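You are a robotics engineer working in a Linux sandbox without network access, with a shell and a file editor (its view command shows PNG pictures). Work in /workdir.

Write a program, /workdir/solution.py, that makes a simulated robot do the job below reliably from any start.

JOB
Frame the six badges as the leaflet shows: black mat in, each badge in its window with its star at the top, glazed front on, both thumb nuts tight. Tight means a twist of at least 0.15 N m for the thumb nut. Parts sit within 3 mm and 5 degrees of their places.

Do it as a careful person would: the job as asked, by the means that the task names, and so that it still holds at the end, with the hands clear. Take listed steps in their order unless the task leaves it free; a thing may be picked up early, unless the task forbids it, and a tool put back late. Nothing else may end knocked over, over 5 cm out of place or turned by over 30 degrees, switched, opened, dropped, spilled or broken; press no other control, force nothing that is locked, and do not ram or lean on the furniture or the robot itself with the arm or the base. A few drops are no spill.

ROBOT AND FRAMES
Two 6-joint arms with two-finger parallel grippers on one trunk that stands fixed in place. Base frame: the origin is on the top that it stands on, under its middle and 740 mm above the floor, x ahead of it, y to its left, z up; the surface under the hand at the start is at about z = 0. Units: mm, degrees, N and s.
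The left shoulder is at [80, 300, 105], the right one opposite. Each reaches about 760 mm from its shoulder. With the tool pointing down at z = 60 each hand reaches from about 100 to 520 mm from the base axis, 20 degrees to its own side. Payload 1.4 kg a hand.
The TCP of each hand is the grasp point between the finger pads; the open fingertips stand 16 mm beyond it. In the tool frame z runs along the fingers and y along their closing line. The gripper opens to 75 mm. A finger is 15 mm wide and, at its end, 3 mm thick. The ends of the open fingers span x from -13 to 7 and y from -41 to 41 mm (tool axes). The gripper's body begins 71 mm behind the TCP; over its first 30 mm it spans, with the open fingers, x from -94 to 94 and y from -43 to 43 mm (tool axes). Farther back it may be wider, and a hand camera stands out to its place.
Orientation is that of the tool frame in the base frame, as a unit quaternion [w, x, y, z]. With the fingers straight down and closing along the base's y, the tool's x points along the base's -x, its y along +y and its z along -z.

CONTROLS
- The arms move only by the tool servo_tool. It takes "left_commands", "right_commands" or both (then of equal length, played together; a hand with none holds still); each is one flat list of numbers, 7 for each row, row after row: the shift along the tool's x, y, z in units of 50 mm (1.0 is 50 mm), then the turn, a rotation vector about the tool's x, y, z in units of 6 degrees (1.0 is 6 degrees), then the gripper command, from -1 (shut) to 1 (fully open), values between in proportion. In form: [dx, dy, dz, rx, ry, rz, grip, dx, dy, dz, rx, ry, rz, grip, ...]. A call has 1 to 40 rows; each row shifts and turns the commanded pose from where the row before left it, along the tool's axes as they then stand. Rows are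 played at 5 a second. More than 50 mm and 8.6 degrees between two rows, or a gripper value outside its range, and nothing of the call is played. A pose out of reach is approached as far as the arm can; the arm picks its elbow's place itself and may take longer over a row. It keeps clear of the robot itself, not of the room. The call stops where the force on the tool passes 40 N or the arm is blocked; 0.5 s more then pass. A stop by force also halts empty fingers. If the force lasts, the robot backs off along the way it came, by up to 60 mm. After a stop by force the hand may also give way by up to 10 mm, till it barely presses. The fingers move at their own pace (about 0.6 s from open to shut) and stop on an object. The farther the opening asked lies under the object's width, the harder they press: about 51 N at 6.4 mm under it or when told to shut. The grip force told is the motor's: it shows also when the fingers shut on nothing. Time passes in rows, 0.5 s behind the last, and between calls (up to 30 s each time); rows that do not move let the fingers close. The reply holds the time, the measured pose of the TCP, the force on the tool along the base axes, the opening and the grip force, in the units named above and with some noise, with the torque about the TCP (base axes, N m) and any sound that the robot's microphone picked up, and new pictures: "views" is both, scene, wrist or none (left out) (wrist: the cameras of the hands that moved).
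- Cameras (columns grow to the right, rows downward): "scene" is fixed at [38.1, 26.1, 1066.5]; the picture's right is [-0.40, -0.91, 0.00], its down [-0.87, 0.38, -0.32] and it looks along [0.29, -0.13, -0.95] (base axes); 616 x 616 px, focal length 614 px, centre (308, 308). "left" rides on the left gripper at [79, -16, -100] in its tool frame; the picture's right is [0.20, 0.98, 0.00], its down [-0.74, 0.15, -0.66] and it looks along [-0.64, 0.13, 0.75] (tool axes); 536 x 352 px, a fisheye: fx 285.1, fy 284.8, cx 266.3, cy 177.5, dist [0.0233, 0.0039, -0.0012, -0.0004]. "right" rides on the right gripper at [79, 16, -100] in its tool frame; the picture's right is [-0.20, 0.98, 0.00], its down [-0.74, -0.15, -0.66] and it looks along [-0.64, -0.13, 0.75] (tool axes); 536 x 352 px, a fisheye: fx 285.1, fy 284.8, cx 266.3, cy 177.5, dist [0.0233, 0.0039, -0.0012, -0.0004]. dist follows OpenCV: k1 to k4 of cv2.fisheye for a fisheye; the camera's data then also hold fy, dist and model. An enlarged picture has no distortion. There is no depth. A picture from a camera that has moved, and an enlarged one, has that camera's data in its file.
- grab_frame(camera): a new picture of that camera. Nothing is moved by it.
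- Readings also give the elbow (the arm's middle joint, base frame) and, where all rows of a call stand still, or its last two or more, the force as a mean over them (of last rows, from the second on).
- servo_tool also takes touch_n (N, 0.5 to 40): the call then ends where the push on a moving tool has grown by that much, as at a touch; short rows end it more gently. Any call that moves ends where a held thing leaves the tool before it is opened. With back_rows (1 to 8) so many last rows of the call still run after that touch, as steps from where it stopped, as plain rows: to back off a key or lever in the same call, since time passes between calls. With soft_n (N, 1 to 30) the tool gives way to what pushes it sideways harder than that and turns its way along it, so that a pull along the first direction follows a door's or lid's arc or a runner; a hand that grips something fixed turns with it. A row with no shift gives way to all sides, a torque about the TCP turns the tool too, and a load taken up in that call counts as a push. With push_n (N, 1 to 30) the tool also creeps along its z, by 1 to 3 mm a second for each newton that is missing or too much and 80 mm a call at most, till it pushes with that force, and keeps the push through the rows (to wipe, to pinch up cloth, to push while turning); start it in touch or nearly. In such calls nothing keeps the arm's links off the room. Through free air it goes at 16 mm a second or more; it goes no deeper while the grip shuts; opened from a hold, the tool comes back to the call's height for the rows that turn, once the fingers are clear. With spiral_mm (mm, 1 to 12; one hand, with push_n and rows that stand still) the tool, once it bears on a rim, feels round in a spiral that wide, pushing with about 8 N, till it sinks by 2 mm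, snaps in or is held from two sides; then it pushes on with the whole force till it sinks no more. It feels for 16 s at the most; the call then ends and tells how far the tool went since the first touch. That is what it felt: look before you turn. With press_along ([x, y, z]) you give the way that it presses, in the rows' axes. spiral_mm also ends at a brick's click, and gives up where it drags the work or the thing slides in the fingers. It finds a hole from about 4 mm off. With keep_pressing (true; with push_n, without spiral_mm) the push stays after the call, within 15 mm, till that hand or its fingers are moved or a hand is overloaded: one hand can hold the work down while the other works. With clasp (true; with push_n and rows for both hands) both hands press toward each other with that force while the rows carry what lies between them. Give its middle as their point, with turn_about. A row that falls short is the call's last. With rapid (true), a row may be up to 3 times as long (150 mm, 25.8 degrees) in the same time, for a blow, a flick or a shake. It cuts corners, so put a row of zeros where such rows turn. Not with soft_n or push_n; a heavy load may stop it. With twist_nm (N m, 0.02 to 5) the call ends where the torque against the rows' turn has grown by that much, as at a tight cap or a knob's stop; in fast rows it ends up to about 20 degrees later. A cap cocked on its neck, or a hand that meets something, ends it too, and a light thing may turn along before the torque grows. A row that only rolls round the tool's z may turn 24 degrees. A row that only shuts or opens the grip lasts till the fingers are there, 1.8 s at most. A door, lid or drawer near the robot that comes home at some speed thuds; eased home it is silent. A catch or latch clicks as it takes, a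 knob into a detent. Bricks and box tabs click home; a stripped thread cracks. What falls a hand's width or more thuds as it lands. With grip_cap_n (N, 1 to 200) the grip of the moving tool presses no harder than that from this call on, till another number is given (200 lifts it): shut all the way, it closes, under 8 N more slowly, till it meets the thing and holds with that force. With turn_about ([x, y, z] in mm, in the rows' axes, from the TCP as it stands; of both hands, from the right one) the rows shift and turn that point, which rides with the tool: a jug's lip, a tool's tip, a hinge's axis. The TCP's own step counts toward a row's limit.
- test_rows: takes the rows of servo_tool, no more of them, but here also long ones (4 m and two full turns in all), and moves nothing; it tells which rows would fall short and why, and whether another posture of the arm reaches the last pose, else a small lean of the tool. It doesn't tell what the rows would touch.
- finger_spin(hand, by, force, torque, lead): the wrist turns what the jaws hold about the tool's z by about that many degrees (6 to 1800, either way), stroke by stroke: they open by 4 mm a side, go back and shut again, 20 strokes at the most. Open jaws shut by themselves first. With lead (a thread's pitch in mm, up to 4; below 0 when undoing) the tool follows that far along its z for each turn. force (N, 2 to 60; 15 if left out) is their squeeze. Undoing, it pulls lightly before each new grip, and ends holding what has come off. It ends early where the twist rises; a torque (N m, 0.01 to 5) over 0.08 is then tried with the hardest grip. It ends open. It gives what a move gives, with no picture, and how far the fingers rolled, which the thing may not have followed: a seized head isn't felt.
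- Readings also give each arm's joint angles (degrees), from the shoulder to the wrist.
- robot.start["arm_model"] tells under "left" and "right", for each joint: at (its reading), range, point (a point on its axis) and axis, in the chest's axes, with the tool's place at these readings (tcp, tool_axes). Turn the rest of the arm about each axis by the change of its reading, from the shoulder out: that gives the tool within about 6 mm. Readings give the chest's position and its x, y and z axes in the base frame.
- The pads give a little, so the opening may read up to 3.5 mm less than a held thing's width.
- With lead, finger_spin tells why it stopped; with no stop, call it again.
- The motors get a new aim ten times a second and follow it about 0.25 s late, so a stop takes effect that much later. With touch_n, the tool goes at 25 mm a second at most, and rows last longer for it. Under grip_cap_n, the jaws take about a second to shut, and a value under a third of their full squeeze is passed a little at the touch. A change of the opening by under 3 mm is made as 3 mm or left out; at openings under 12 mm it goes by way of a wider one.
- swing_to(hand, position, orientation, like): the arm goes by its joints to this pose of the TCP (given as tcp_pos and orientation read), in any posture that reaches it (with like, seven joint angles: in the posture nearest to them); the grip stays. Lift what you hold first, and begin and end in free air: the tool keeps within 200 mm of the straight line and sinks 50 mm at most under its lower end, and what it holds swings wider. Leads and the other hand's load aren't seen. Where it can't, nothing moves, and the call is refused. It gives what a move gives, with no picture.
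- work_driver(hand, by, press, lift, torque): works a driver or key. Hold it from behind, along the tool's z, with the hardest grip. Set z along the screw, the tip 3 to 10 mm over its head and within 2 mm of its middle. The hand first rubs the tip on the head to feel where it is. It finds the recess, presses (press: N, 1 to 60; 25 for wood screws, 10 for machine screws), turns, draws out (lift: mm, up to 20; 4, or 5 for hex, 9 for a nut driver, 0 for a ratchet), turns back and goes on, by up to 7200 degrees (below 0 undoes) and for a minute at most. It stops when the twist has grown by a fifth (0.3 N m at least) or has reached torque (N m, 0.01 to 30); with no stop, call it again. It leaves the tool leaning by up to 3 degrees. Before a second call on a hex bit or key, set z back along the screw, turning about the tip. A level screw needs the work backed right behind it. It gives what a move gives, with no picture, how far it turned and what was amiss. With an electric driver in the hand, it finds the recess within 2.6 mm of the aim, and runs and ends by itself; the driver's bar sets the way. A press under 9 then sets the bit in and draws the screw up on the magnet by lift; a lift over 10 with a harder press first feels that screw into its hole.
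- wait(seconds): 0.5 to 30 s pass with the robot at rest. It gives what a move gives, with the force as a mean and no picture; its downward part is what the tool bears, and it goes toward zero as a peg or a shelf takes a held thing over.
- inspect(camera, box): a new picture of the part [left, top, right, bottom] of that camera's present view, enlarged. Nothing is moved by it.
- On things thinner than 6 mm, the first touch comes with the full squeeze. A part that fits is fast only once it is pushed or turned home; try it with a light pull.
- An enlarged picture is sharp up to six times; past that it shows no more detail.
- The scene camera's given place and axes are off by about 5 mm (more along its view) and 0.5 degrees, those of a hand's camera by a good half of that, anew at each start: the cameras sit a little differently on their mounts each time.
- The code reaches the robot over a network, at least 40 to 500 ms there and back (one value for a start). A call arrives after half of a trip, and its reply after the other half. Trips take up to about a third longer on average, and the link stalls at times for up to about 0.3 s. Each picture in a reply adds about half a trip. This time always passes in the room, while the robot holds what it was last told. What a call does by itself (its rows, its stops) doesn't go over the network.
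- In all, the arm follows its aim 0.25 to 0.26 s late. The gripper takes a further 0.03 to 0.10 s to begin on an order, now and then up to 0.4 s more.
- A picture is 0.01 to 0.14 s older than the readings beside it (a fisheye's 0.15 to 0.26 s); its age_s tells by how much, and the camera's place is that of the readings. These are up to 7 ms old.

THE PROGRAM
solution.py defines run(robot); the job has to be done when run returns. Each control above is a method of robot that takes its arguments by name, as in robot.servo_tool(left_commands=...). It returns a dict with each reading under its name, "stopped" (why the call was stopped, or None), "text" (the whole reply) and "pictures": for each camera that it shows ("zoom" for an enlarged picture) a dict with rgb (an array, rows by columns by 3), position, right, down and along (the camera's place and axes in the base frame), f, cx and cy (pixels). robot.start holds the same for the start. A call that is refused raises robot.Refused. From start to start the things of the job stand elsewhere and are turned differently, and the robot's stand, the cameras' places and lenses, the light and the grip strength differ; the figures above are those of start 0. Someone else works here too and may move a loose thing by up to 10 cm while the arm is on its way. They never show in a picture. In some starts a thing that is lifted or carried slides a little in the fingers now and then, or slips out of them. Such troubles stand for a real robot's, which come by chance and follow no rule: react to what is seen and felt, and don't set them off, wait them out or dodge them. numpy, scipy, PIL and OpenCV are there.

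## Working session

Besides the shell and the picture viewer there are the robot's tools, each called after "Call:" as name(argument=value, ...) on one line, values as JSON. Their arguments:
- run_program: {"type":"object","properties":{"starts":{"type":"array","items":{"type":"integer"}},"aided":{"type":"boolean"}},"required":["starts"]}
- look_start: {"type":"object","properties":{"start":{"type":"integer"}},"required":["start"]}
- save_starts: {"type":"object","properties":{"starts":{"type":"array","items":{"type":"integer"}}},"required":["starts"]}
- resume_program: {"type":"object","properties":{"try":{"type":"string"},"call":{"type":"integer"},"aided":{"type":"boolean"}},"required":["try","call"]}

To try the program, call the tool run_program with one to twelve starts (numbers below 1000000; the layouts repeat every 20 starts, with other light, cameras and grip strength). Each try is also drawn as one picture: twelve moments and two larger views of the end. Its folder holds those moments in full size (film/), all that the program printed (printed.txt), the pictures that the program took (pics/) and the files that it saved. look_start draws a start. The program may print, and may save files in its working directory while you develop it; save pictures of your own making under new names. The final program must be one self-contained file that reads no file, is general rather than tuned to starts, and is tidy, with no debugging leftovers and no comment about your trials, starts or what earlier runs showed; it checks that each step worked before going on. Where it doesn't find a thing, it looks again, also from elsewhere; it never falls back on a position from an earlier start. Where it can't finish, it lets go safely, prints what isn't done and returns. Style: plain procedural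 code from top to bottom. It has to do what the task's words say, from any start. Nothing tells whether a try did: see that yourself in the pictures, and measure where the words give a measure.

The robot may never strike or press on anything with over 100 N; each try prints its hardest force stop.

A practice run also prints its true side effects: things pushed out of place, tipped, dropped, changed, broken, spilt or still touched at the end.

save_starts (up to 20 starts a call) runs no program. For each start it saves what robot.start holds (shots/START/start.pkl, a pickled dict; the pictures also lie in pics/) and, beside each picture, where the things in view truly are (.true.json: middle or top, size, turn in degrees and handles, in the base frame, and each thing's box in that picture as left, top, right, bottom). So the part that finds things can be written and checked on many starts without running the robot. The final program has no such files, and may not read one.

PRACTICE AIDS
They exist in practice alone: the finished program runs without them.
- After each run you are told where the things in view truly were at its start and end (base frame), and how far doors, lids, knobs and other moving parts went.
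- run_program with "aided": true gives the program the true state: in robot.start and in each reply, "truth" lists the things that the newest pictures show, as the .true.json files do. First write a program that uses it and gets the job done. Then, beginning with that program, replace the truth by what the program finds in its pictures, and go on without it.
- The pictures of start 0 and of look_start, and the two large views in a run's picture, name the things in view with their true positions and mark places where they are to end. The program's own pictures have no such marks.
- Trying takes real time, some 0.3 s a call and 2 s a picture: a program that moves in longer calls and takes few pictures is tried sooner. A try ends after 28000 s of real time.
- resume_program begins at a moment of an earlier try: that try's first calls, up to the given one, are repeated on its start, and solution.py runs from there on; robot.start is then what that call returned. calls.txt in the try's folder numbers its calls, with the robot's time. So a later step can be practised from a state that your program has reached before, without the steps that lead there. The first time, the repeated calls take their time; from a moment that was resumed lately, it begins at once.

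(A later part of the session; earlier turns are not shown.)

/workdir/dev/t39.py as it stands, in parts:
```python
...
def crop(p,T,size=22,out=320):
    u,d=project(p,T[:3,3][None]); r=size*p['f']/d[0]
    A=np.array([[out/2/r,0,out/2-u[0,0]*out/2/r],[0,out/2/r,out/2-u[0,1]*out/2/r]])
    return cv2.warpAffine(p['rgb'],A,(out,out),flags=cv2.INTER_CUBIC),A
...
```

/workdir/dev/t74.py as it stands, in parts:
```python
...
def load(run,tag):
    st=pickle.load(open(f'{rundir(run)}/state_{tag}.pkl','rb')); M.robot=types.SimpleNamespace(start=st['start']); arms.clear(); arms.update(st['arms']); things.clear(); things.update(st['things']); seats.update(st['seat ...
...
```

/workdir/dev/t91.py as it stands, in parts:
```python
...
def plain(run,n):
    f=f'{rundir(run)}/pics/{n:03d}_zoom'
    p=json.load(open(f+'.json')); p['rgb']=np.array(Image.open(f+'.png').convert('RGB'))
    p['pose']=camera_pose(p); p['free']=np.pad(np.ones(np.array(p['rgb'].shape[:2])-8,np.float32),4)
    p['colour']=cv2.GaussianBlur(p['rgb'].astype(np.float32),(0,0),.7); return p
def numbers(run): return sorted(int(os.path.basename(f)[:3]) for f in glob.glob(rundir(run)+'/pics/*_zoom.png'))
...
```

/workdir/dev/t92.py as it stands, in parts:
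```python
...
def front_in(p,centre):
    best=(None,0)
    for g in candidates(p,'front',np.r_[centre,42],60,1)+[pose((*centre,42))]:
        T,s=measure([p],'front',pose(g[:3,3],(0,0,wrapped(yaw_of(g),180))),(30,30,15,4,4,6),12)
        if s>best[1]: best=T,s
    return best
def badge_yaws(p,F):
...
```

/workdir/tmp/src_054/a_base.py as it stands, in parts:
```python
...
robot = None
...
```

```bash
cd /workdir; ls runs | tr '\n' ' ' | tail -c 2200; echo; cat dev/x13.py; ls runs/047_start160 | grep -v '^p[0-9]' | tr '\n' ' '; cat runs/047_start160/printed.txt | head -30; df -h /workdir | tail -1
```

```text
t73 028_start74 028_start75 028_start76 028_start77 028_start78 028_start79 028_start80 028_start81 028_start83 028_start87 029_start75 030_start75 031_start75 032_start75 033_start75 034_start84 034_start85 034_start86 034_start88 034_start89 034_start90 034_start91 034_start92 034_start93 034_start94 034_start95 034_start96 035_start100 035_start103 035_start105 035_start108 035_start110 035_start112 035_start114 035_start115 035_start116 035_start117 035_start118 035_start119 036_start121 036_start122 036_start123 036_start124 036_start125 036_start126 036_start127 036_start129 036_start131 036_start132 036_start133 036_start138 037_start140 037_start141 037_start142 037_start143 037_start144 037_start145 037_start147 037_start149 037_start151 037_start152 037_start153 037_start157 038_start153 039_start153 040_start153 041_start153 042_start153 043_start153 044_start153 045_start153 046_start160 046_start161 046_start162 046_start163 046_start164 046_start165 046_start166 046_start167 046_start168 046_start169 046_start170 046_start171 047_start160 047_start161 047_start162 047_start163 047_start164 047_start165 047_start166 047_start167 047_start168 047_start169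 047_start170 047_start171 048_start172 048_start173 048_start174 048_start175 048_start176 048_start177 048_start178 048_start179 048_start180 048_start181 048_start182 048_start183 049_start182 049_start184 049_start185 049_start186 049_start187 049_start188 049_start189 049_start190 049_start191 049_start192 049_start193 049_start194 050_start188 050_start189 050_start193 050_start194 050_start195 050_start196 050_start197 050_start198 050_start199 050_start200 050_start203 050_start205 051_start189 051_start201 051_start202 051_start204 051_start206 051_start207 051_start208 051_start209 051_start210 051_start211 051_start212 051_start213 052_start213 053_start213 054_start214 054_start215 054_start216 054_start217 054_start218 054_start219 054_start220 054_start221 054_start222 054_start223 054_start224 054_start225 055_start218 056_start225 057_start226 057_start227 057_start228 057_start229 057_start230 057_start231 057_start232 057_start233 057_start234 057_start235 057_start236 057_start237 
# statistics of ways to release the nut
_rng = np.random.default_rng(int(_os.getcwd().split('start')[-1].split('_')[0]))
def badge_yaws(hand):
    p = look_over(hand, 'box', things['box']); out = []
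    for n in WINDOWS:
        T, q = _fit([p], 'badge', things['box'] @ seats[n] @ pose(turn=(0, 0, _D.get(n, 0))), (2, 2, 1, .5, .5, 5), 1.5)
        out.append(wrapped(yaw_of(T) - yaw_of(things['box'])) if q > .6 else np.nan)
        if q > .6: _D[n] = out[-1] - yaw_of(seats[n])
    return np.array(out)
def take_off(hand, name):
    grasp = hand_pose((0, 0, -9), 0); T = turned_for(hand, things[name], grasp, STROKE_ROLL - 14)
    settle(hand, T @ grasp, 1.0, 3); things['nut'] = T; del things[name]
    arms[hand]['taken from'] = turned_for(hand, next(spare_places('nut')), grasp)
    grip(hand, 'nut', grasp); s = tool(hand)
    follow(hand, [solve_leaning(hand, moved(s, (0, 0, 0), (0, 0, t))) for t in (4, 8, 14)])
    sink(hand, tool(hand)[2, 3] + 14, 3)
    return hand
def trial(name, k):
    hand = nearest_hand(place_of(name)[:3, 3])
    hand = take_off(hand, name) if look_at_stud(hand, name) else fetch('nut', place_of(name))
    arm = arms[hand]; method = k % 4
    carry_over(hand, turned_for(hand, place_of(name), inverse(arm["in hand"]), STROKE_ROLL), HOVER["nut"])
    offset = find_stud(hand, name); extra = heading(_rng.uniform(0, 360)) * _rng.uniform(.3, 1.0)
    for attempt in range(8):
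        goal = turned_for(hand, moved(place_of(name), offset + extra), inverse(arm["in hand"]), STROKE_ROLL)
        carry_over(hand, goal, 11.2, 0.4)
        error = watch_nut(hand, name) - offset
        if np.linalg.norm(error[:2]) < 1.3 and 9.6 < error[2] < 12.3: break
    R = levelled(tool(hand))[:3, :3]; y0 = badge_yaws(hand); t0 = tool(hand); z = np.nan; pid = _D['n']
    if method in (1, 3): set_gap(hand, 0, 1)
    if method == 2: set_gap(hand, arm['gap'] + 3.1, 25)
    if method == 3:
        sink(hand, tool(hand)[2, 3] - (error[2] - 4.5), 0.5); z = watch_nut(hand, name)[2]
    drift = difference(tool(hand), t0)[:3] @ R
    if z > 7.3:
        y1 = badge_yaws(hand); sink(hand, tool(hand)[2, 3] + 7, 1); set_gap(hand, 0, 25); ok = 'rest'
        _D['again'] = True
    else:
        things['nut'] = tool(hand) @ arm['in hand']; set_gap(hand, 29); arm['held'] = None
        y1 = badge_yaws(hand); sink(hand, tool(hand)[2, 3] + 22, 4)
        ok = look_at_stud(hand, name)
    on = misplacement(name)[:3] if ok is True else np.full(3, np.nan)
    rec = dict(k=k, method=method, hand=hand, ok=ok, error=error @ R, drift=drift, z=z, jolt=y1 - y0, on=(difference(things[name], place_of(name))[:3] - offset) @ R if ok is True else on, pid=pid)
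    say('TRIAL', rec)
    with open('trials.pkl', 'ab') as f: _pk.dump(rec, f)
    if ok == 'rest':
        for attempt in range(6):
            carry_over(hand, turned_for(hand, moved(place_of(name), offset), inverse(arm["in hand"]), STROKE_ROLL), 11, .4)
            if np.linalg.norm((watch_nut(hand, name) - offset)[:2]) < .5: break
        let_go(hand)
    return True
_put_nut = put_nut
def put_nut(name):
    start = int(_os.getcwd().split('start')[-1].split('_')[0])
    name = list(STUDS)[start % 2]
    while _D.get('k', 0) < 16 and _D['clock'] < 1900:
        _D['k'] = _D.get('k', 0) + 1
        trial(name, _D['k'] + start // 2)
    return True
def run(real):
    try: _run(_wrap_robot(real))
    except Exception: print(_tb.format_exc()[-600:])
calls.txt film.png fits.pkl log.txt printed.txt solution.py state_blue.pkl state_get_ready.pkl state_green.pkl state_left_nut.pkl state_mishap1.pkl state_mishap2.pkl state_mishap3.pkl state_mishap4.pkl state_orange.pkl state_purple.pkl state_put_front.pkl state_put_mat.pkl state_red.pkl state_right_nut.pkl state_survey_badges.pkl state_yellow.pkl trials.pkl Trouble: the stud for the left nut does not show.
Trouble: the nut has shifted in the hand.
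The badges are framed.
/dev/vda        252G   19G   63G  23% /
```

```bash
cd /workdir; python3 - <<'EOF'
import glob,pickle,numpy as np
np.set_printoptions(linewidth=200,suppress=True,precision=1)
R=[]
for f in sorted(glob.glob('runs/047_*/trials.pkl')):
    with open(f,'rb') as h:
        while True:
            try: r=pickle.load(h); r['run']=f[14:17]; R.append(r)
            except EOFError: break
for m in range(4):
    S=[r for r in R if r['method']==m]
    J=np.array([np.nanmax(np.abs(r['jolt'])) if np.isfinite(r['jolt']).any() else np.nan for r in S])
    print('method',m,len(S),'ok',sum(r['ok'] is True for r in S),'jolts',np.sort(J)[::-1][:16])
for m in (2,0):
  print(m)
  S=[r for r in R if r['method']==m]
  for r in sorted(S,key=lambda r:-np.nan_to_num(np.nanmax(np.abs(r['jolt'])))):
    print(r['run'],r['hand'][0],r['ok'],'err',r['error'],'drift',r['drift'],'jolt',np.nanmax(np.abs(r['jolt'])).round(1),'on',r['on'])
EOF
```

```text
method 0 44 ok 39 jolts [nan nan nan nan 2.7 0.7 0.7 0.6 0.6 0.6 0.4 0.3 0.3 0.3 0.3 0.3]
method 1 40 ok 33 jolts [nan nan nan nan 4.  2.2 1.6 1.6 1.4 0.8 0.6 0.5 0.4 0.4 0.4 0.4]
method 2 42 ok 42 jolts [nan nan nan nan nan nan 1.3 0.8 0.8 0.6 0.6 0.6 0.6 0.6 0.5 0.5]
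method 3 39 ok 38 jolts [nan nan nan nan nan nan 9.  6.4 5.3 3.7 2.3 1.8 1.6 1.5 1.1 0.6]
2
170 l True err [ 0.  -0.8 12.2] drift [ 1.3  0.5 -0.6] jolt 1.3 on [-0.   0.3  6.1]
170 l True err [ 0.7 -1.1 11.9] drift [ 0.   1.1 -1. ] jolt 0.8 on [ 0.6 -0.9  5.9]
167 r True err [ 0.8  0.7 11.6] drift [-0.2 -0.2 -1.4] jolt 0.8 on [-0.6  0.4  5.1]
163 l True err [-0.1 -0.  11.8] drift [ 0.2 -0.4 -0.5] jolt 0.6 on [ 0.2 -0.5  5.4]
165 l True err [ 0.7  0.5 11.2] drift [ 0.8 -0.6 -0.7] jolt 0.6 on [-0.2 -0.1  5.3]
163 l True err [-0.   0.  11.4] drift [-0.2 -0.4 -1.3] jolt 0.6 on [-0.2 -0.2  5.3]
171 r True err [ 0.2  1.1 11.2] drift [ 0.2  0.2 -1.7] jolt 0.6 on [-0.1 -1.8  5.4]
171 r True err [ 1.3  0.1 10.3] drift [-0.3 -0.  -0.2] jolt 0.6 on [-1.7 -0.2  5.5]
160 l True err [-0.  -0.6 11.9] drift [-0.  -0.3 -1.8] jolt 0.5 on [-0.3  1.   5.7]
163 l True err [-0.9  0.5 11. ] drift [-0.  -0.2 -1.4] jolt 0.5 on [-0.3 -0.1  5.5]
170 l True err [-0.2 -1.3 11.8] drift [ 0.8  0.8 -0.5] jolt 0.5 on [ 0.2 -1.2  5.8]
167 r True err [ 0.1  0.4 11. ] drift [ 0.2 -0.4 -1.2] jolt 0.5 on [-0.2  0.2  5.2]
165 l True err [-0.5  0.9 11.1] drift [ 0.6 -0.2 -0.6] jolt 0.4 on [-0.2 -0.6  5.4]
167 r True err [-0.3  0.3 12. ] drift [ 0.2 -0.4 -2.5] jolt 0.4 on [-0.5  0.2  5.4]
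167 r True err [-0.2  0.  10.4] drift [ 0.3  0.1 -0.5] jolt 0.3 on [ 0.3 -0.4  5.5]
160 l True err [-0.1 -0.8 11. ] drift [ 0.1  0.  -0.5] jolt 0.3 on [ 0.1 -1.2  6.2]
162 l True err [ 0.2  0.6 11.1] drift [ 0.8 -0.3 -0.6] jolt 0.3 on [-0.2 -0.4  5.9]
166 l True err [-0.5 -0.  10.3] drift [ 0.3  0.3 -0.9] jolt 0.3 on [0.2 0.1 5.8]
171 r True err [-0.   1.1 11.5] drift [ 0.4 -0.4 -0.2] jolt 0.2 on [-0.4 -0.4  5.2]
164 l True err [ 0.7  0.4 10.3] drift [ 0.2  0.1 -1.6] jolt 0.2 on [ 0.  -0.   5.8]
168 l True err [ 0.6 -0.8 11.4] drift [ 0.4  0.5 -0.5] jolt 0.2 on [0.2 0.3 5.7]
168 l True err [ 0.6 -0.8  9.9] drift [ 0.5  0.2 -1.4] jolt 0.2 on [1.2 0.6 5.6]
162 l True err [-0.3  0.8 11.4] drift [ 0.1 -0.5 -1.4] jolt 0.2 on [-0.2 -0.6  5.9]
166 l True err [-0.9  0.8 11.5] drift [ 0.1 -0.3 -0.9] jolt 0.2 on [ 0.2 -0.1  6.8]
161 r True err [-0.4 -0.3 11.6] drift [ 0.1 -0.3 -0.7] jolt 0.2 on [-0.4  0.1  5.8]
160 l True err [-0.2  0.1 11.5] drift [ 0.2 -0.3 -2.1] jolt 0.2 on [-0.1 -0.3  5.7]
160 l True err [-1.  -0.7 12. ] drift [ 0.8  0.  -1.8] jolt 0.2 on [0.5 0.6 5.9]
171 r True err [ 0.4  0.5 10.5] drift [ 0.2 -0.1 -0.1] jolt 0.1 on [ 1.1 -1.1  5.2]
162 l True err [-0.6 -0.1 11.5] drift [ 0.  -0.4 -0.9] jolt 0.1 on [-0.1 -0.2  5.7]
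164 l True err [-0.4 -0.3  9.9] drift [ 0.5 -0.3 -0.4] jolt 0.1 on [0.3 0.4 6.1]
166 l True err [ 0.   0.9 10.9] drift [ 1.1 -0.  -1.4] jolt 0.1 on [-0.3  0.2  5.7]
161 r True err [-0.1  0.4 10.5] drift [-0.1 -0.3 -0.5] jolt 0.1 on [-0.1 -0.6  6.3]
168 l True err [-0.6  0.8  9.8] drift [ 0.2 -0.3 -0.4] jolt 0.1 on [ 0.2 -1.   5.5]
168 l True err [ 0.6  0.3 10.1] drift [ 0.1  0.1 -0.5] jolt 0.1 on [0.2 0.  5.7]
170 l True err [ 0.4 -0.4 12. ] drift [-0.4 -0.6 -0.8] jolt 0.1 on [-0.1  0.1  6.3]
162 l True err [ 0.4 -0.3 11.9] drift [ 0.3 -0.4 -1.3] jolt 0.1 on [-0.4 -0.8  5.5]
164 l True err [ 1.   0.4 11.7] drift [ 0.2  0.  -1. ] jolt nan on [-0.  -0.2  5.7]
165 l True err [ 0.9  0.7 10.8] drift [ 0.2 -0.7 -1.1] jolt nan on [-0.1  0.   5.1]
169 l True err [-0.1 -0.8 10.4] drift [ 0.2  0.1 -0.4] jolt nan on [-0.8 -0.3  5.1]
169 l True err [ 0.2  0.1 11.8] drift [ 0.  -0.3 -0.4] jolt nan on [-0.1 -0.   6.3]
169 l True err [ 0.2  1.1 10.1] drift [ 0.3 -0.5 -0.2] jolt nan on [-0.6 -1.1  5.5]
169 l True err [-1.1  0.3 11.7] drift [ 0.3 -0.2 -0.5] jolt nan on [ 0.3 -1.3  4.9]
0
163 l False err [-0.8 -0.  10.6] drift [0. 0. 0.] jolt 2.7 on [nan nan nan]
165 l True err [ 0.2  0.2 11.7] drift [0. 0. 0.] jolt 0.7 on [-0.4 -0.1  5.3]
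163 l True err [ 0.2 -0.8 11.7] drift [0. 0. 0.] jolt 0.7 on [ 0.3 -0.1  5.5]
171 r True err [ 0.2  0.6 10.5] drift [0. 0. 0.] jolt 0.6 on [ 1.  -0.6  5.1]
164 l False err [-0.7 -1.  11.7] drift [0. 0. 0.] jolt 0.6 on [nan nan nan]
163 l True err [-0.2 -0.  11.3] drift [0. 0. 0.] jolt 0.6 on [-0.3 -0.   5.5]
161 r True err [-0.1 -0.1 12.1] drift [0. 0. 0.] jolt 0.4 on [-0.4  0.2  6.2]
166 l True err [-0.2 -0.5 10.8] drift [0. 0. 0.] jolt 0.3 on [ 0.1 -0.2  5.8]
163 l False err [-0.3  1.1 10.8] drift [0. 0. 0.] jolt 0.3 on [nan nan nan]
161 r True err [-0.3 -0.  12.2] drift [0. 0. 0.] jolt 0.3 on [-0.1  0.2  5.7]
171 r True err [ 0.5  0.5 12.1] drift [0. 0. 0.] jolt 0.3 on [-1.2 -2.   5.6]
164 l True err [-0.7 -0.3 11.8] drift [0. 0. 0.] jolt 0.3 on [-0.1 -0.1  5.6]
170 l True err [-0.5  0.5 10.3] drift [0. 0. 0.] jolt 0.3 on [-0.3  0.   6.2]
160 l True err [-0.8 -0.1 12.2] drift [0. 0. 0.] jolt 0.3 on [ 0.7 -0.4  5.7]
161 r True err [ 0.8  0.8 11.8] drift [0. 0. 0.] jolt 0.3 on [-0.4  0.1  5.7]
167 r True err [-0.3 -0.4 11.1] drift [0. 0. 0.] jolt 0.2 on [-0.3  0.4  5.1]
160 l True err [ 0.2 -0.8 12.1] drift [0. 0. 0.] jolt 0.2 on [-0.8  1.1  5.9]
166 l True err [ 0.1  0.7 12. ] drift [0. 0. 0.] jolt 0.2 on [-0.3 -0.2  5.8]
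170 l True err [-0.6  0.6 12.3] drift [0. 0. 0.] jolt 0.2 on [ 0.5 -0.2  6.1]
167 r True err [ 0.1  1.3 10.6] drift [0. 0. 0.] jolt 0.2 on [-0.5 -0.1  5.6]
168 l True err [ 0.3 -0.3 10.7] drift [0. 0. 0.] jolt 0.2 on [0.4 0.1 5.9]
164 l True err [-0.1  0.8 11.8] drift [0. 0. 0.] jolt 0.2 on [0.  0.  6.3]
161 r True err [ 0.1 -0.7 11.4] drift [0. 0. 0.] jolt 0.2 on [0.1 0.2 5.8]
171 r True err [ 1.  -0.1 10.3] drift [0. 0. 0.] jolt 0.1 on [-0.3 -0.4  5.3]
160 l True err [-0.1 -0.7 10.8] drift [0. 0. 0.] jolt 0.1 on [-0.1  0.1  5.7]
167 r True err [ 0.2 -0.3 10. ] drift [0. 0. 0.] jolt 0.1 on [-0.3  0.   5.3]
162 l True err [-0.4  0.4 11.2] drift [0. 0. 0.] jolt 0.1 on [-0.2 -0.4  5.7]
168 l False err [-0.8  0.9 10.7] drift [0. 0. 0.] jolt 0.1 on [nan nan nan]
162 l True err [-0.6  0.7 10.6] drift [0. 0. 0.] jolt 0.1 on [-0.5 -0.4  6. ]
171 r True err [ 0.8 -0.  11.3] drift [0. 0. 0.] jolt 0.1 on [-0.2 -0.6  5.1]
170 l True err [-0.1  0.5 10.4] drift [0. 0. 0.] jolt 0.1 on [ 0.1 -0.   6.1]
170 l False err [-1.2 -0.  10.5] drift [0. 0. 0.] jolt 0.1 on [nan nan nan]
168 l True err [ 0.   0.7 11.2] drift [0. 0. 0.] jolt 0.1 on [ 0.4 -0.4  5.8]
168 l True err [-0.2  0.7 11.1] drift [0. 0. 0.] jolt 0.1 on [0.1 0.1 5.7]
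164 l True err [-0.7  0.3 12.2] drift [0. 0. 0.] jolt 0.1 on [ 0.3 -0.1  5.9]
166 l True err [ 0.8 -0.2 10. ] drift [0. 0. 0.] jolt 0.1 on [-0.2 -0.1  5.7]
162 l True err [ 0.7  0.2 11.7] drift [0. 0. 0.] jolt 0.1 on [-0.2 -0.3  5.7]
162 l True err [-0.6  0.5 11.7] drift [0. 0. 0.] jolt 0.0 on [-0.1 -0.3  5.9]
165 l True err [-0.1 -0.4 10.4] drift [0. 0. 0.] jolt 0.0 on [-0.1 -0.3  5.3]
165 l True err [-0.1  1.2  9.9] drift [0. 0. 0.] jolt 0.0 on [-0.4  0.1  5.1]
169 l True err [-1.2  0.2 12.2] drift [0. 0. 0.] jolt nan on [0.1 0.1 5.3]
169 l True err [ 0.  -0.3 11.8] drift [0. 0. 0.] jolt nan on [-0.4 -0.3  5.5]
169 l True err [-0.4  0.4 11.5] drift [0. 0. 0.] jolt nan on [-0.6  0.1  5.1]
169 l True err [-1.  -0.1 10.8] drift [0. 0. 0.] jolt nan on [-1.3  0.   5.1]<stdin>:16: RuntimeWarning: All-NaN slice encountered
<stdin>:17: RuntimeWarning: All-NaN slice encountered
```

```bash
cd /workdir; cat > solution.py <<'EOF'
import numpy as np
def run(robot):
    r = robot.start
    print(r['clock'], r.get('left_tcp_pos'), r.get('left_finger_gap'), r.get('left_ft_force'))
    r = robot.inspect(camera='left', box=[150, 100, 400, 352])
    r = robot.grab_frame(camera='left')
    for t in r['truth']:
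        print({k: v for k, v in t.items() if k not in ('box', 'size', 'handles', 'boxes')})
EOF
sed -n 272,281p runs/057_start228/calls.txt
```

```text
272 543.0 s servo_tool
273 543.2 s inspect
274 543.5 s inspect
275 544.6 s servo_tool
276 545.8 s servo_tool
277 547.7 s servo_tool
278 548.9 s servo_tool
279 550.3 s servo_tool
280 550.4 s inspect
281 550.8 s inspect
```

Call:
resume_program(try="057_start228", call=275, aided=true)

```text
start 228: the program ran to its end; ended at 545 s after 2 calls; force stops 0; side effects: none; picture: runs/058_start228/film.png
truly, at the start (base frame, mm): window mat middle [459.0, -202.0, 21.0], turned -90.0 degrees; glazed front middle [439.0, 318.0, 27.0], turned -90.0 degrees; red souvenir badge middle [275.0, -202.0, 20.0], turned -55.0 degrees; yellow souvenir badge middle [345.0, -272.0, 20.0], turned -140.0 degrees; green souvenir badge middle [275.0, -132.0, 20.0], turned -70.0 degrees; blue souvenir badge middle [345.0, -132.0, 20.0], turned -115.0 degrees; purple souvenir badge middle [275.0, -272.0, 20.0], turned -30.0 degrees; orange souvenir badge middle [345.0, -202.0, 20.0], turned -130.0 degrees; thumb nut middle [292.0, 275.0, 16.0], turned -90.0 degrees; thumb nut middle [292.0, 355.0, 16.0], turned -90.0 degrees; badge frame work board middle [387.0, 60.0, 10.0], turned -90.0 degrees; shadow box middle [342.0, 60.0, 30.0], turned -90.0 degrees; badge frame leaflet middle [642.0, 60.0, 133.0], turned -90.0 degrees
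truly, at the end (base frame, mm): window mat middle [342.0, 60.0, 17.0], turned -90.0 degrees; glazed front middle [343.0, 61.0, 35.0], turned -90.0 degrees; red souvenir badge middle [373.0, 121.0, 19.0], turned -88.0 degrees; yellow souvenir badge middle [374.0, 59.0, 19.0], turned -86.0 degrees; green souvenir badge middle [373.0, 0.0, 19.0], turned -90.0 degrees; blue souvenir badge middle [311.0, 122.0, 19.0], turned -91.0 degrees; purple souvenir badge middle [312.0, 61.0, 19.0], turned -91.0 degrees; orange souvenir badge middle [311.0, -1.0, 19.0], turned -90.0 degrees; thumb nut middle [342.0, 165.0, 55.0], turned -1.0 degrees; thumb nut middle [292.0, 355.0, 16.0], turned -90.0 degrees; shadow box middle [343.0, 60.0, 30.0], turned -90.0 degrees; badge frame work board middle [387.0, 60.0, 10.0], turned -90.0 degrees; badge frame leaflet middle [642.0, 60.0, 133.0], turned -90.0 degrees
544.6 [343.3, 163.5, 74.8] 26.1 [1.0, 0.2, 1.8]
{'name': 'window mat', 'centre': [342.0, 60.0, 17.0], 'yaw': -90.0, 'tilt': 0, 'foot_top_z': [15.0, 18.0]}
{'name': 'glazed front', 'centre': [343.0, 61.0, 35.0], 'yaw': -90.0, 'tilt': 0, 'foot_top_z': [27.0, 42.0]}
{'name': 'red souvenir badge', 'centre': [373.0, 121.0, 19.0], 'yaw': -88.0, 'tilt': 0, 'foot_top_z': [15.0, 23.0]}
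{'name': 'yellow souvenir badge', 'centre': [374.0, 59.0, 19.0], 'yaw': -86.0, 'tilt': 0, 'foot_top_z': [15.0, 23.0]}
{'name': 'green souvenir badge', 'centre': [373.0, 0.0, 19.0], 'yaw': -90.0, 'tilt': 0, 'foot_top_z': [15.0, 23.0]}
{'name': 'blue souvenir badge', 'centre': [311.0, 122.0, 19.0], 'yaw': -91.0, 'tilt': 0, 'foot_top_z': [15.0, 23.0]}
{'name': 'purple souvenir badge', 'centre': [312.0, 61.0, 19.0], 'yaw': -91.0, 'tilt': 0, 'foot_top_z': [15.0, 23.0]}
{'name': 'orange souvenir badge', 'centre': [311.0, -1.0, 19.0], 'yaw': -90.0, 'tilt': 0, 'foot_top_z': [15.0, 23.0]}
{'name': 'thumb nut', 'centre': [342.0, 165.0, 55.0], 'yaw': -1.0, 'tilt': 0, 'foot_top_z': [48.0, 62.0]}
{'name': 'thumb nut', 'centre': [292.0, 355.0, 16.0], 'yaw': -90.0, 'tilt': 0, 'foot_top_z': [9.0, 23.0]}
{'name': 'shadow box', 'centre': [343.0, 60.0, 30.0], 'yaw': -90.0, 'tilt': 0, 'foot_top_z': [9.0, 50.0]}
{'name': 'badge frame work board', 'centre': [387.0, 60.0, 10.0], 'yaw': -90.0, 'tilt': 0, 'foot_top_z': [0.0, 19.0]}
{'name': 'badge frame leaflet', 'centre': [642.0, 60.0, 133.0], 'yaw': -90.0, 'tilt': 0, 'foot_top_z': [0.0, 265.0]}
```

```bash
cd /workdir; cp tmp/final_057.py solution.py
for r in 048 049 050 051 057; do echo -n "$r: "; for d in runs/${r}_*; do echo -n "$(ls $d/pics 2>/dev/null | wc -l) "; done; echo; done; ls shots/0 shots/0/pics; python3 -c "
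import json;print(json.load(open('shots/8/pics/000_scene.true.json')))" | head -c 600
cat > dev/t93.py <<'EOF'
"jolts of the badges in the nut phase of plain runs: t93.py RUNDIR..."
import sys; sys.path.insert(0,'/workdir/dev')
from t92 import *
cv2.setNumThreads(1)
def box_of(run):
    s=int(run.split('start')[1])%20
    j=json.load(open(glob.glob(f'/workdir/shots/{s}/pics/*scene.true.json')[0])); j=j if isinstance(j,list) else j['things']
    return [t for t in j if t['name']=='shadow box'][0]['centre'][:2]
for run in sys.argv[1:]:
    L=[l.split() for l in open(run+'/calls.txt')]; calls=[(int(l[0]),float(l[1])) for l in L if l[3]=='inspect']
    centre=box_of(run); prev={}; last_t=0; skipped=0; out=[]; on=False; pc=0
    for n,(c,t) in zip(numbers(run),calls):
        if t<380: continue
        j=json.load(open(f'{run}/pics/{n:03d}_zoom.json'))
        if j['f']>700 or j['position'][2]>500: continue
        gap,last_t=t-last_t,t
        skipped=skipped+1 if 19<gap<30 else 0
        if skipped>1 and skipped%5: continue
        p=plain(run,n); F,s=front_in(p,centre)
        if s<.6: continue
        y=badge_yaws(p,F)
        d={k:round(y[k]-prev[k],1) for k in y if k in prev and abs(y[k]-prev[k])>1.3}
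        if d: out.append(f'{pc}->{c} {d}')
        if y: pc=c
        prev.update(y)
    print(os.path.basename(run),'end',{k[:3]:round(v,1) for k,v in prev.items()},'|','; '.join(out),flush=True)
EOF
(OMP_NUM_THREADS=1 OPENBLAS_NUM_THREADS=1 python3 dev/t93.py runs/057_* runs/050_* > tmp/j1.txt 2>&1 &) ; (OMP_NUM_THREADS=1 OPENBLAS_NUM_THREADS=1 python3 dev/t93.py runs/051_* runs/048_* > tmp/j2.txt 2>&1 &) ; sleep 45; cat tmp/j1.txt tmp/j2.txt; ls pics tmp | grep -i leaf
```

```text
048: 0 0 0 0 0 0 0 0 0 0 0 0 
049: 0 0 0 0 0 0 0 0 0 0 0 0 
050: 322 558 302 286 300 288 296 310 290 300 284 352 
051: 302 294 310 298 432 304 436 374 396 430 304 370 
057: 322 300 442 354 306 358 298 366 318 294 306 326 
shots/0:
pics
start.pkl

shots/0/pics:
000_left.json
000_left.png
000_left.true.json
000_right.json
000_right.png
000_right.true.json
000_scene.json
000_scene.png
000_scene.true.json
{'time_s': 0.0, 'things': [{'name': 'window mat', 'centre': [459.0, -202.0, 21.0], 'size': [188.0, 128.0, 3.0], 'yaw': -90.0, 'tilt': 0, 'foot_top_z': [19.0, 22.0], 'box': [406, 192, 545, 293]}, {'name': 'glazed front', 'centre': [439.0, 318.0, 27.0], 'size': [230.0, 170.0, 15.0], 'yaw': -90.0, 'tilt': 0, 'foot_top_z': [19.0, 34.0], 'box': [48, 143, 217, 259]}, {'name': 'red souvenir badge', 'centre': [275.0, -202.0, 20.0], 'size': [44.0, 44.0, 8.0], 'yaw': -55.0, 'tilt': 0, 'foot_top_z': [16.0, 24.0], 'box': [445, 345, 477, 377]}, {'name': 'yellow souvenir badge', 'centre': [345.0, -272.0, 20057_start226 end {'gre': 1.5, 'yel': 4.8, 'red': -0.1, 'ora': -0.8, 'pur': -0.9, 'blu': -2.2} | 276->279 {'yellow': 1.6}; 387->435 {'green': 4.1}; 451->459 {'yellow': 4.9}; 468->475 {'orange': 2.1}
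051_start189 end {'pur': -0.3, 'blu': 0.8, 'gre': -1.6, 'yel': -1.3, 'red': -2.9, 'ora': -0.3} | 270->278 {'purple': 15.2, 'blue': 4.0}; 402->431 {'yellow': 1.5}; 431->529 {'yellow': -1.7}; 529->539 {'red': -2.9}
```

```bash
cd /workdir; ls runs | head -8; ls pics | head; ls runs/001_*/ runs/001_*/pics | head -40
```

```text
026_start40
026_start41
026_start42
026_start43
026_start44
026_start45
026_start46
026_start47
ls: cannot access 'runs/001_*/pics': No such file or directory
```

```bash
cd /workdir; python3 - <<'EOF'
from PIL import Image
import glob
print(sorted(glob.glob('runs/057_start226/film/*'))[-4:], glob.glob('tmp/*leaf*'), glob.glob('start0/*'))
im=Image.open(sorted(glob.glob('runs/057_start226/film/*'))[1]); print(im.size)
w,h=im.size
im.crop((int(w*.33),int(h*.27),int(w*.66),int(h*.51))).resize((1320,960),Image.LANCZOS).save('tmp/a.png')
EOF
cat tmp/j1.txt tmp/j2.txt
```

```text
['runs/057_start226/film/08_830s.png', 'runs/057_start226/film/09_975s.png', 'runs/057_start226/film/10_1208s.png', 'runs/057_start226/film/11_1354s.png'] [] ['start0/pics']
(640, 400)
057_start226 end {'gre': 1.5, 'yel': 4.8, 'red': -0.1, 'ora': -0.8, 'pur': -0.9, 'blu': -2.2} | 276->279 {'yellow': 1.6}; 387->435 {'green': 4.1}; 451->459 {'yellow': 4.9}; 468->475 {'orange': 2.1}
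051_start189 end {'pur': -0.3, 'blu': 0.8, 'gre': -1.6, 'yel': -1.3, 'red': -2.9, 'ora': -0.3} | 270->278 {'purple': 15.2, 'blue': 4.0}; 402->431 {'yellow': 1.5}; 431->529 {'yellow': -1.7}; 529->539 {'red': -2.9}
```

View /workdir/tmp/a.png

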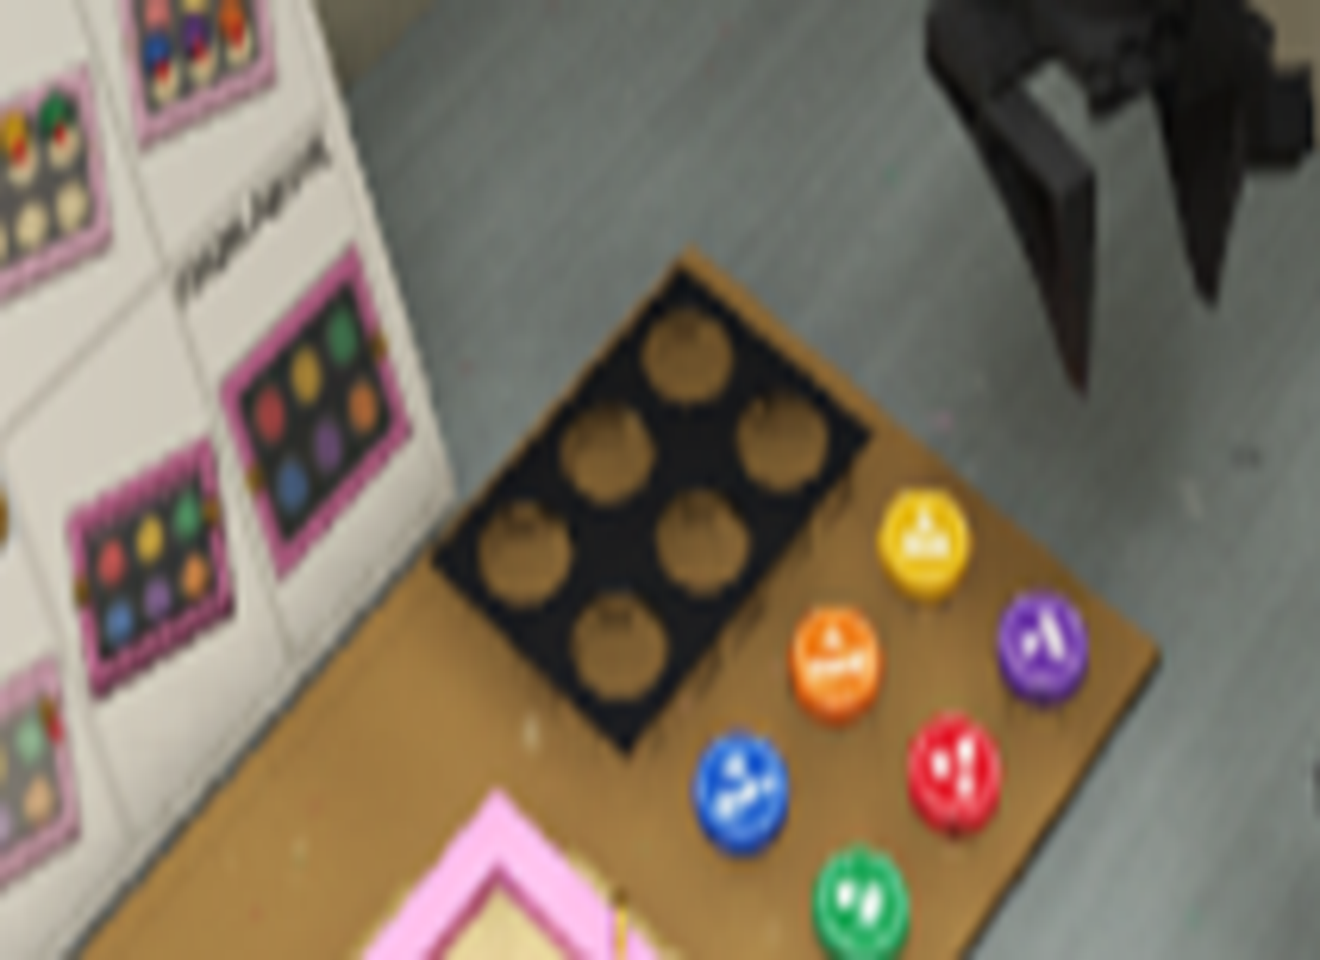

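```bash
cd /workdir; grep -H "not on its stud" runs/04[89]_*/printed.txt runs/05*/printed.txt; cat tmp/j1.txt tmp/j2.txt | cut -c1-260; python3 - <<'EOF'
import glob,re
for f in sorted(glob.glob('runs/05[014]_*/log.txt')):
    L=open(f).read().split('\n'); rel=[]
    for i,l in enumerate(L):
        if 'find_stud' in l and 'XX' not in l: st=l.split('find_stud')[1].strip()
        if '> start_nut' in l: nm=l.split('start_nut')[1].strip()
        if 'watch_nut' in l and 'XX' not in l and i+1<len(L) and ' gap ' in L[i+1]:
            bad=any('not on its stud' in m for m in L[i:i+14])
            fitl=[m for m in L[i-6:i] if ' nut ' in m and 'fit' in m]
            print(f[5:17],nm[:5],L[i+1].split('gap')[1][:40].strip(),'| stud',st,'| w',l.split('watch_nut')[1].split('F')[0].strip(),'BAD' if bad else '')
EOF
```

```text
runs/048_start180/printed.txt:Trouble: the right nut is not on its stud.
runs/051_start209/printed.txt:Trouble: the left nut is not on its stud.
runs/051_start210/printed.txt:Trouble: the left nut is not on its stud.
runs/054_start214/printed.txt:Trouble: not on its stud.
runs/054_start221/printed.txt:Trouble: not on its stud.
runs/057_start229/printed.txt:Trouble: the right nut is not on its stud.
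runs/057_start233/printed.txt:Trouble: the right nut is not on its stud.
057_start226 end {'gre': 1.5, 'yel': 4.8, 'red': -0.1, 'ora': -0.8, 'pur': -0.9, 'blu': -2.2} | 276->279 {'yellow': 1.6}; 387->435 {'green': 4.1}; 451->459 {'yellow': 4.9}; 468->475 {'orange': 2.1}
057_start227 end {'blu': -0.0, 'gre': -2.0, 'yel': -1.1, 'red': 0.1, 'ora': -0.9, 'pur': 0.3} | 241->248 {'blue': 4.6}; 363->399 {'yellow': 2.0, 'orange': 2.1}; 404->411 {'yellow': -1.8, 'blue': 1.3}; 411->419 {'green': 178.9, 'orange': 1.4, 'blue': -1.7}; 451
051_start189 end {'pur': -0.3, 'blu': 0.8, 'gre': -1.6, 'yel': -1.3, 'red': -2.9, 'ora': -0.3} | 270->278 {'purple': 15.2, 'blue': 4.0}; 402->431 {'yellow': 1.5}; 431->529 {'yellow': -1.7}; 529->539 {'red': -2.9}
051_start201 end {'red': 0.4, 'gre': 176.4, 'yel': 0.0, 'ora': 0.2, 'pur': 0.2, 'blu': -0.6} | 225->232 {'red': -9.3}; 235->255 {'purple': 1.8}; 255->260 {'purple': -1.4}; 346->375 {'blue': -1.8}; 375->383 {'green': 1.5}; 420->450 {'blue': 1.6}; 450->490 {'gre
051_start202 end {'red': 0.5, 'yel': 1.0, 'gre': 0.5, 'ora': 0.5, 'pur': 0.1, 'blu': -1.3} | 238->261 {'red': 8.2}; 261->269 {'red': -8.0}; 413->420 {'yellow': 1.3}; 420->434 {'yellow': -1.4}; 434->441 {'green': 2.1, 'yellow': 1.5}
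050_start188 left  left 25.6 -> 25.4 0.1 | stud [-1.11  0.47 -0.  ] | w [-1.15  0.32 11.12] 
050_start188 right right 25.400000000000002 -> 25.2 0.0 | stud [-0.1   0.54  0.  ] | w [-0.09  0.29 10.56] 
050_start189 left  left 25.8 -> 27.4 0.0 | stud [-0.85  0.59  0.  ] | w [-0.8   0.78 10.45] 
050_start193 left  left 25.5 -> 25.5 0.0 | stud [-0.86 -0.46 -0.  ] | w [-0.65 -0.33 12.08] 
050_start193 right right 25.5 -> 25.5 0.1 | stud [-0.49 -0.44 -0.  ] | w [ 0.07 -0.84 11.88] 
050_start194 left  left 26.1 -> 26.1 0.1 | stud [-0.9   0.57  0.  ] | w [-0.55  0.48 11.5 ] 
050_start194 right right 25.3 -> 25.4 0.0 | stud [-0.88  0.65 -0.  ] | w [-0.7   0.66 11.65] 
050_start195 left  left 25.400000000000002 -> 25.4 0.0 | stud [0.16 0.69 0.  ] | w [ 0.09  0.57 11.73] 
050_start195 right right 25.6 -> 25.6 0.0 | stud [-0.71  0.18  0.  ] | w [-0.72  0.64 11.67] 
050_start196 left  left 25.6 -> 25.5 0.5 | stud [-0.97  0.    0.  ] | w [-0.94 -0.21 10.41] 
050_start196 right right 25.900000000000002 -> 25.8 0.0 | stud [-0.36 -0.11 -0.  ] | w [-0.13 -0.28 10.63] 
050_start197 left  left 25.5 -> 27.1 0.1 | stud [-0.45  0.53  0.  ] | w [-0.64  0.4   9.57] 
050_start197 right right 25.900000000000002 -> 25.7 0.1 | stud [-0.45 -0.43 -0.  ] | w [-0.92 -0.36  9.5 ] 
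050_start198 left  left 25.3 -> 25.2 0.1 | stud [-0.84  0.64  0.  ] | w [-0.77  0.76 10.33] 
050_start198 right right 25.900000000000002 -> 25.8 0.0 | stud [-0.55  0.54  0.  ] | w [-0.44  0.74 11.11] 
050_start199 left  left 25.200000000000003 -> 25.1 0.0 | stud [-0.89  0.4   0.  ] | w [-0.72  0.26 11.36] 
050_start199 right right 25.700000000000003 -> 25.0 0.0 | stud [-0.69  0.36  0.  ] | w [-0.84  0.95 12.56] 
050_start200 left  left 25.200000000000003 -> 26.8 0.1 | stud [-1.2 -0.7  0. ] | w [-1.37 -0.16 11.38] 
050_start200 right right 25.700000000000003 -> 24.7 0.2 | stud [-0.39 -1.38 -0.  ] | w [-0.68 -1.18 10.04] 
050_start203 left  left 25.5 -> 25.5 0.2 | stud [-0.91 -0.14 -0.  ] | w [-0.62  0.03 11.34] 
050_start203 right left 25.5 -> 25.5 0.3 | stud [-0.13 -0.54 -0.  ] | w [-0.53 -0.51 11.52] 
050_start205 left  left 25.6 -> 25.2 0.1 | stud [-0.71  0.69  0.  ] | w [-0.75  1.16  9.61] 
050_start205 right left 25.6 -> 25.4 0.0 | stud [-0.89  0.29 -0.  ] | w [-1.11  0.47 11.64] 
051_start189 left  left 25.400000000000002 -> 25.4 0.0 | stud [-0.75 -0.1   0.  ] | w [-1.  -0.2  9.8] 
051_start189 right left 26.0 -> 25.9 0.1 | stud [-1.29  0.26  0.  ] | w [-0.88  0.63 10.44] 
051_start201 left  left 26.0 -> 25.7 0.3 | stud [-0.42  0.36  0.  ] | w [-0.31  0.01 11.09] 
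051_start201 right left 25.1 -> 25.1 0.1 | stud [-1.11  0.72 -0.  ] | w [-1.31  0.29 12.  ] 
051_start202 left  left 25.6 -> 25.5 0.1 | stud [-0.27  1.03  0.  ] | w [-0.26  0.7  10.84] 
051_start202 right left 25.3 -> 25.2 0.1 | stud [-0.21  0.43 -0.  ] | w [-0.05  0.22 11.73] 
051_start204 left  left 25.5 -> 25.2 0.1 | stud [-0.86  0.68 -0.  ] | w [-0.82  0.65 11.7 ] 
051_start204 right left 25.200000000000003 -> 25.2 0.0 | stud [-0.98  0.44 -0.  ] | w [-0.54  0.66 11.51] 
051_start206 left  left 26.200000000000003 -> 26.1 0.1 | stud [-0.86  0.67  0.  ] | w [-0.32  0.51 11.66] 
051_start206 right right 26.1 -> 26.0 0.1 | stud [-0.56  0.47  0.  ] | w [-0.13  0.46 11.2 ] 
051_start207 left  left 25.5 -> 25.3 0.0 | stud [-0.94  0.6  -0.  ] | w [-0.97  0.62 11.04] 
051_start207 right left 25.900000000000002 -> 25.5 0.0 | stud [-0.92  0.65 -0.  ] | w [-0.88  0.92 12.12] 
051_start208 left  left 26.0 -> 25.9 0.1 | stud [-1.14  0.6   0.  ] | w [-0.72  0.97 12.01] 
051_start208 right left 26.0 -> 25.9 0.0 | stud [-0.76  0.71 -0.  ] | w [-0.87  0.9  11.45] 
051_start209 left  left 26.0 -> 25.9 0.1 | stud [-0.19 -0.9  -0.  ] | w [-0.67 -0.49 10.62] BAD
051_start209 left  left 25.700000000000003 -> 25.5 0.1 | stud [-0.38 -0.88  0.  ] | w [-0.19 -0.51 10.97] 
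051_start209 right left 25.700000000000003 -> 27.0 0.1 | stud [-0.81 -1.09 -0.  ] | w [-0.51 -1.56 11.89] 
051_start210 left  left 26.1 -> 25.9 0.1 | stud [-0.48  1.39  0.  ] | w [-0.2   1.57 11.19] BAD
051_start210 left  left 25.5 -> 25.4 0.1 | stud [-0.75 -0.85  0.  ] | w [-0.87 -0.3   9.99] 
051_start210 right right 25.3 -> 25.3 0.0 | stud [-0.45 -1.22 -0.  ] | w [-0.55 -1.86  9.97] 
051_start211 left  left 25.5 -> 25.2 0.1 | stud [0.57 1.26 0.  ] | w [ 0.97  0.97 11.13] 
051_start211 right left 25.5 -> 25.2 0.1 | stud [-0.06  0.7   0.  ] | w [-0.29  0.41 10.22] 
051_start212 left  left 25.200000000000003 -> 25.1 0.1 | stud [-1.04  0.59  0.  ] | w [-1.05  0.21 11.36] 
051_start212 right left 25.5 -> 25.4 0.0 | stud [-0.73  0.68 -0.  ] | w [-0.77  0.38 10.38] 
051_start213 left  left 26.200000000000003 -> 26.0 0.1 | stud [-0.34  0.26  0.  ] | w [ 0.17  0.56 10.87] 
051_start213 right left 25.3 -> 24.6 0.1 | stud [-0.59  0.58  0.  ] | w [-0.3   0.57 10.62] 
```

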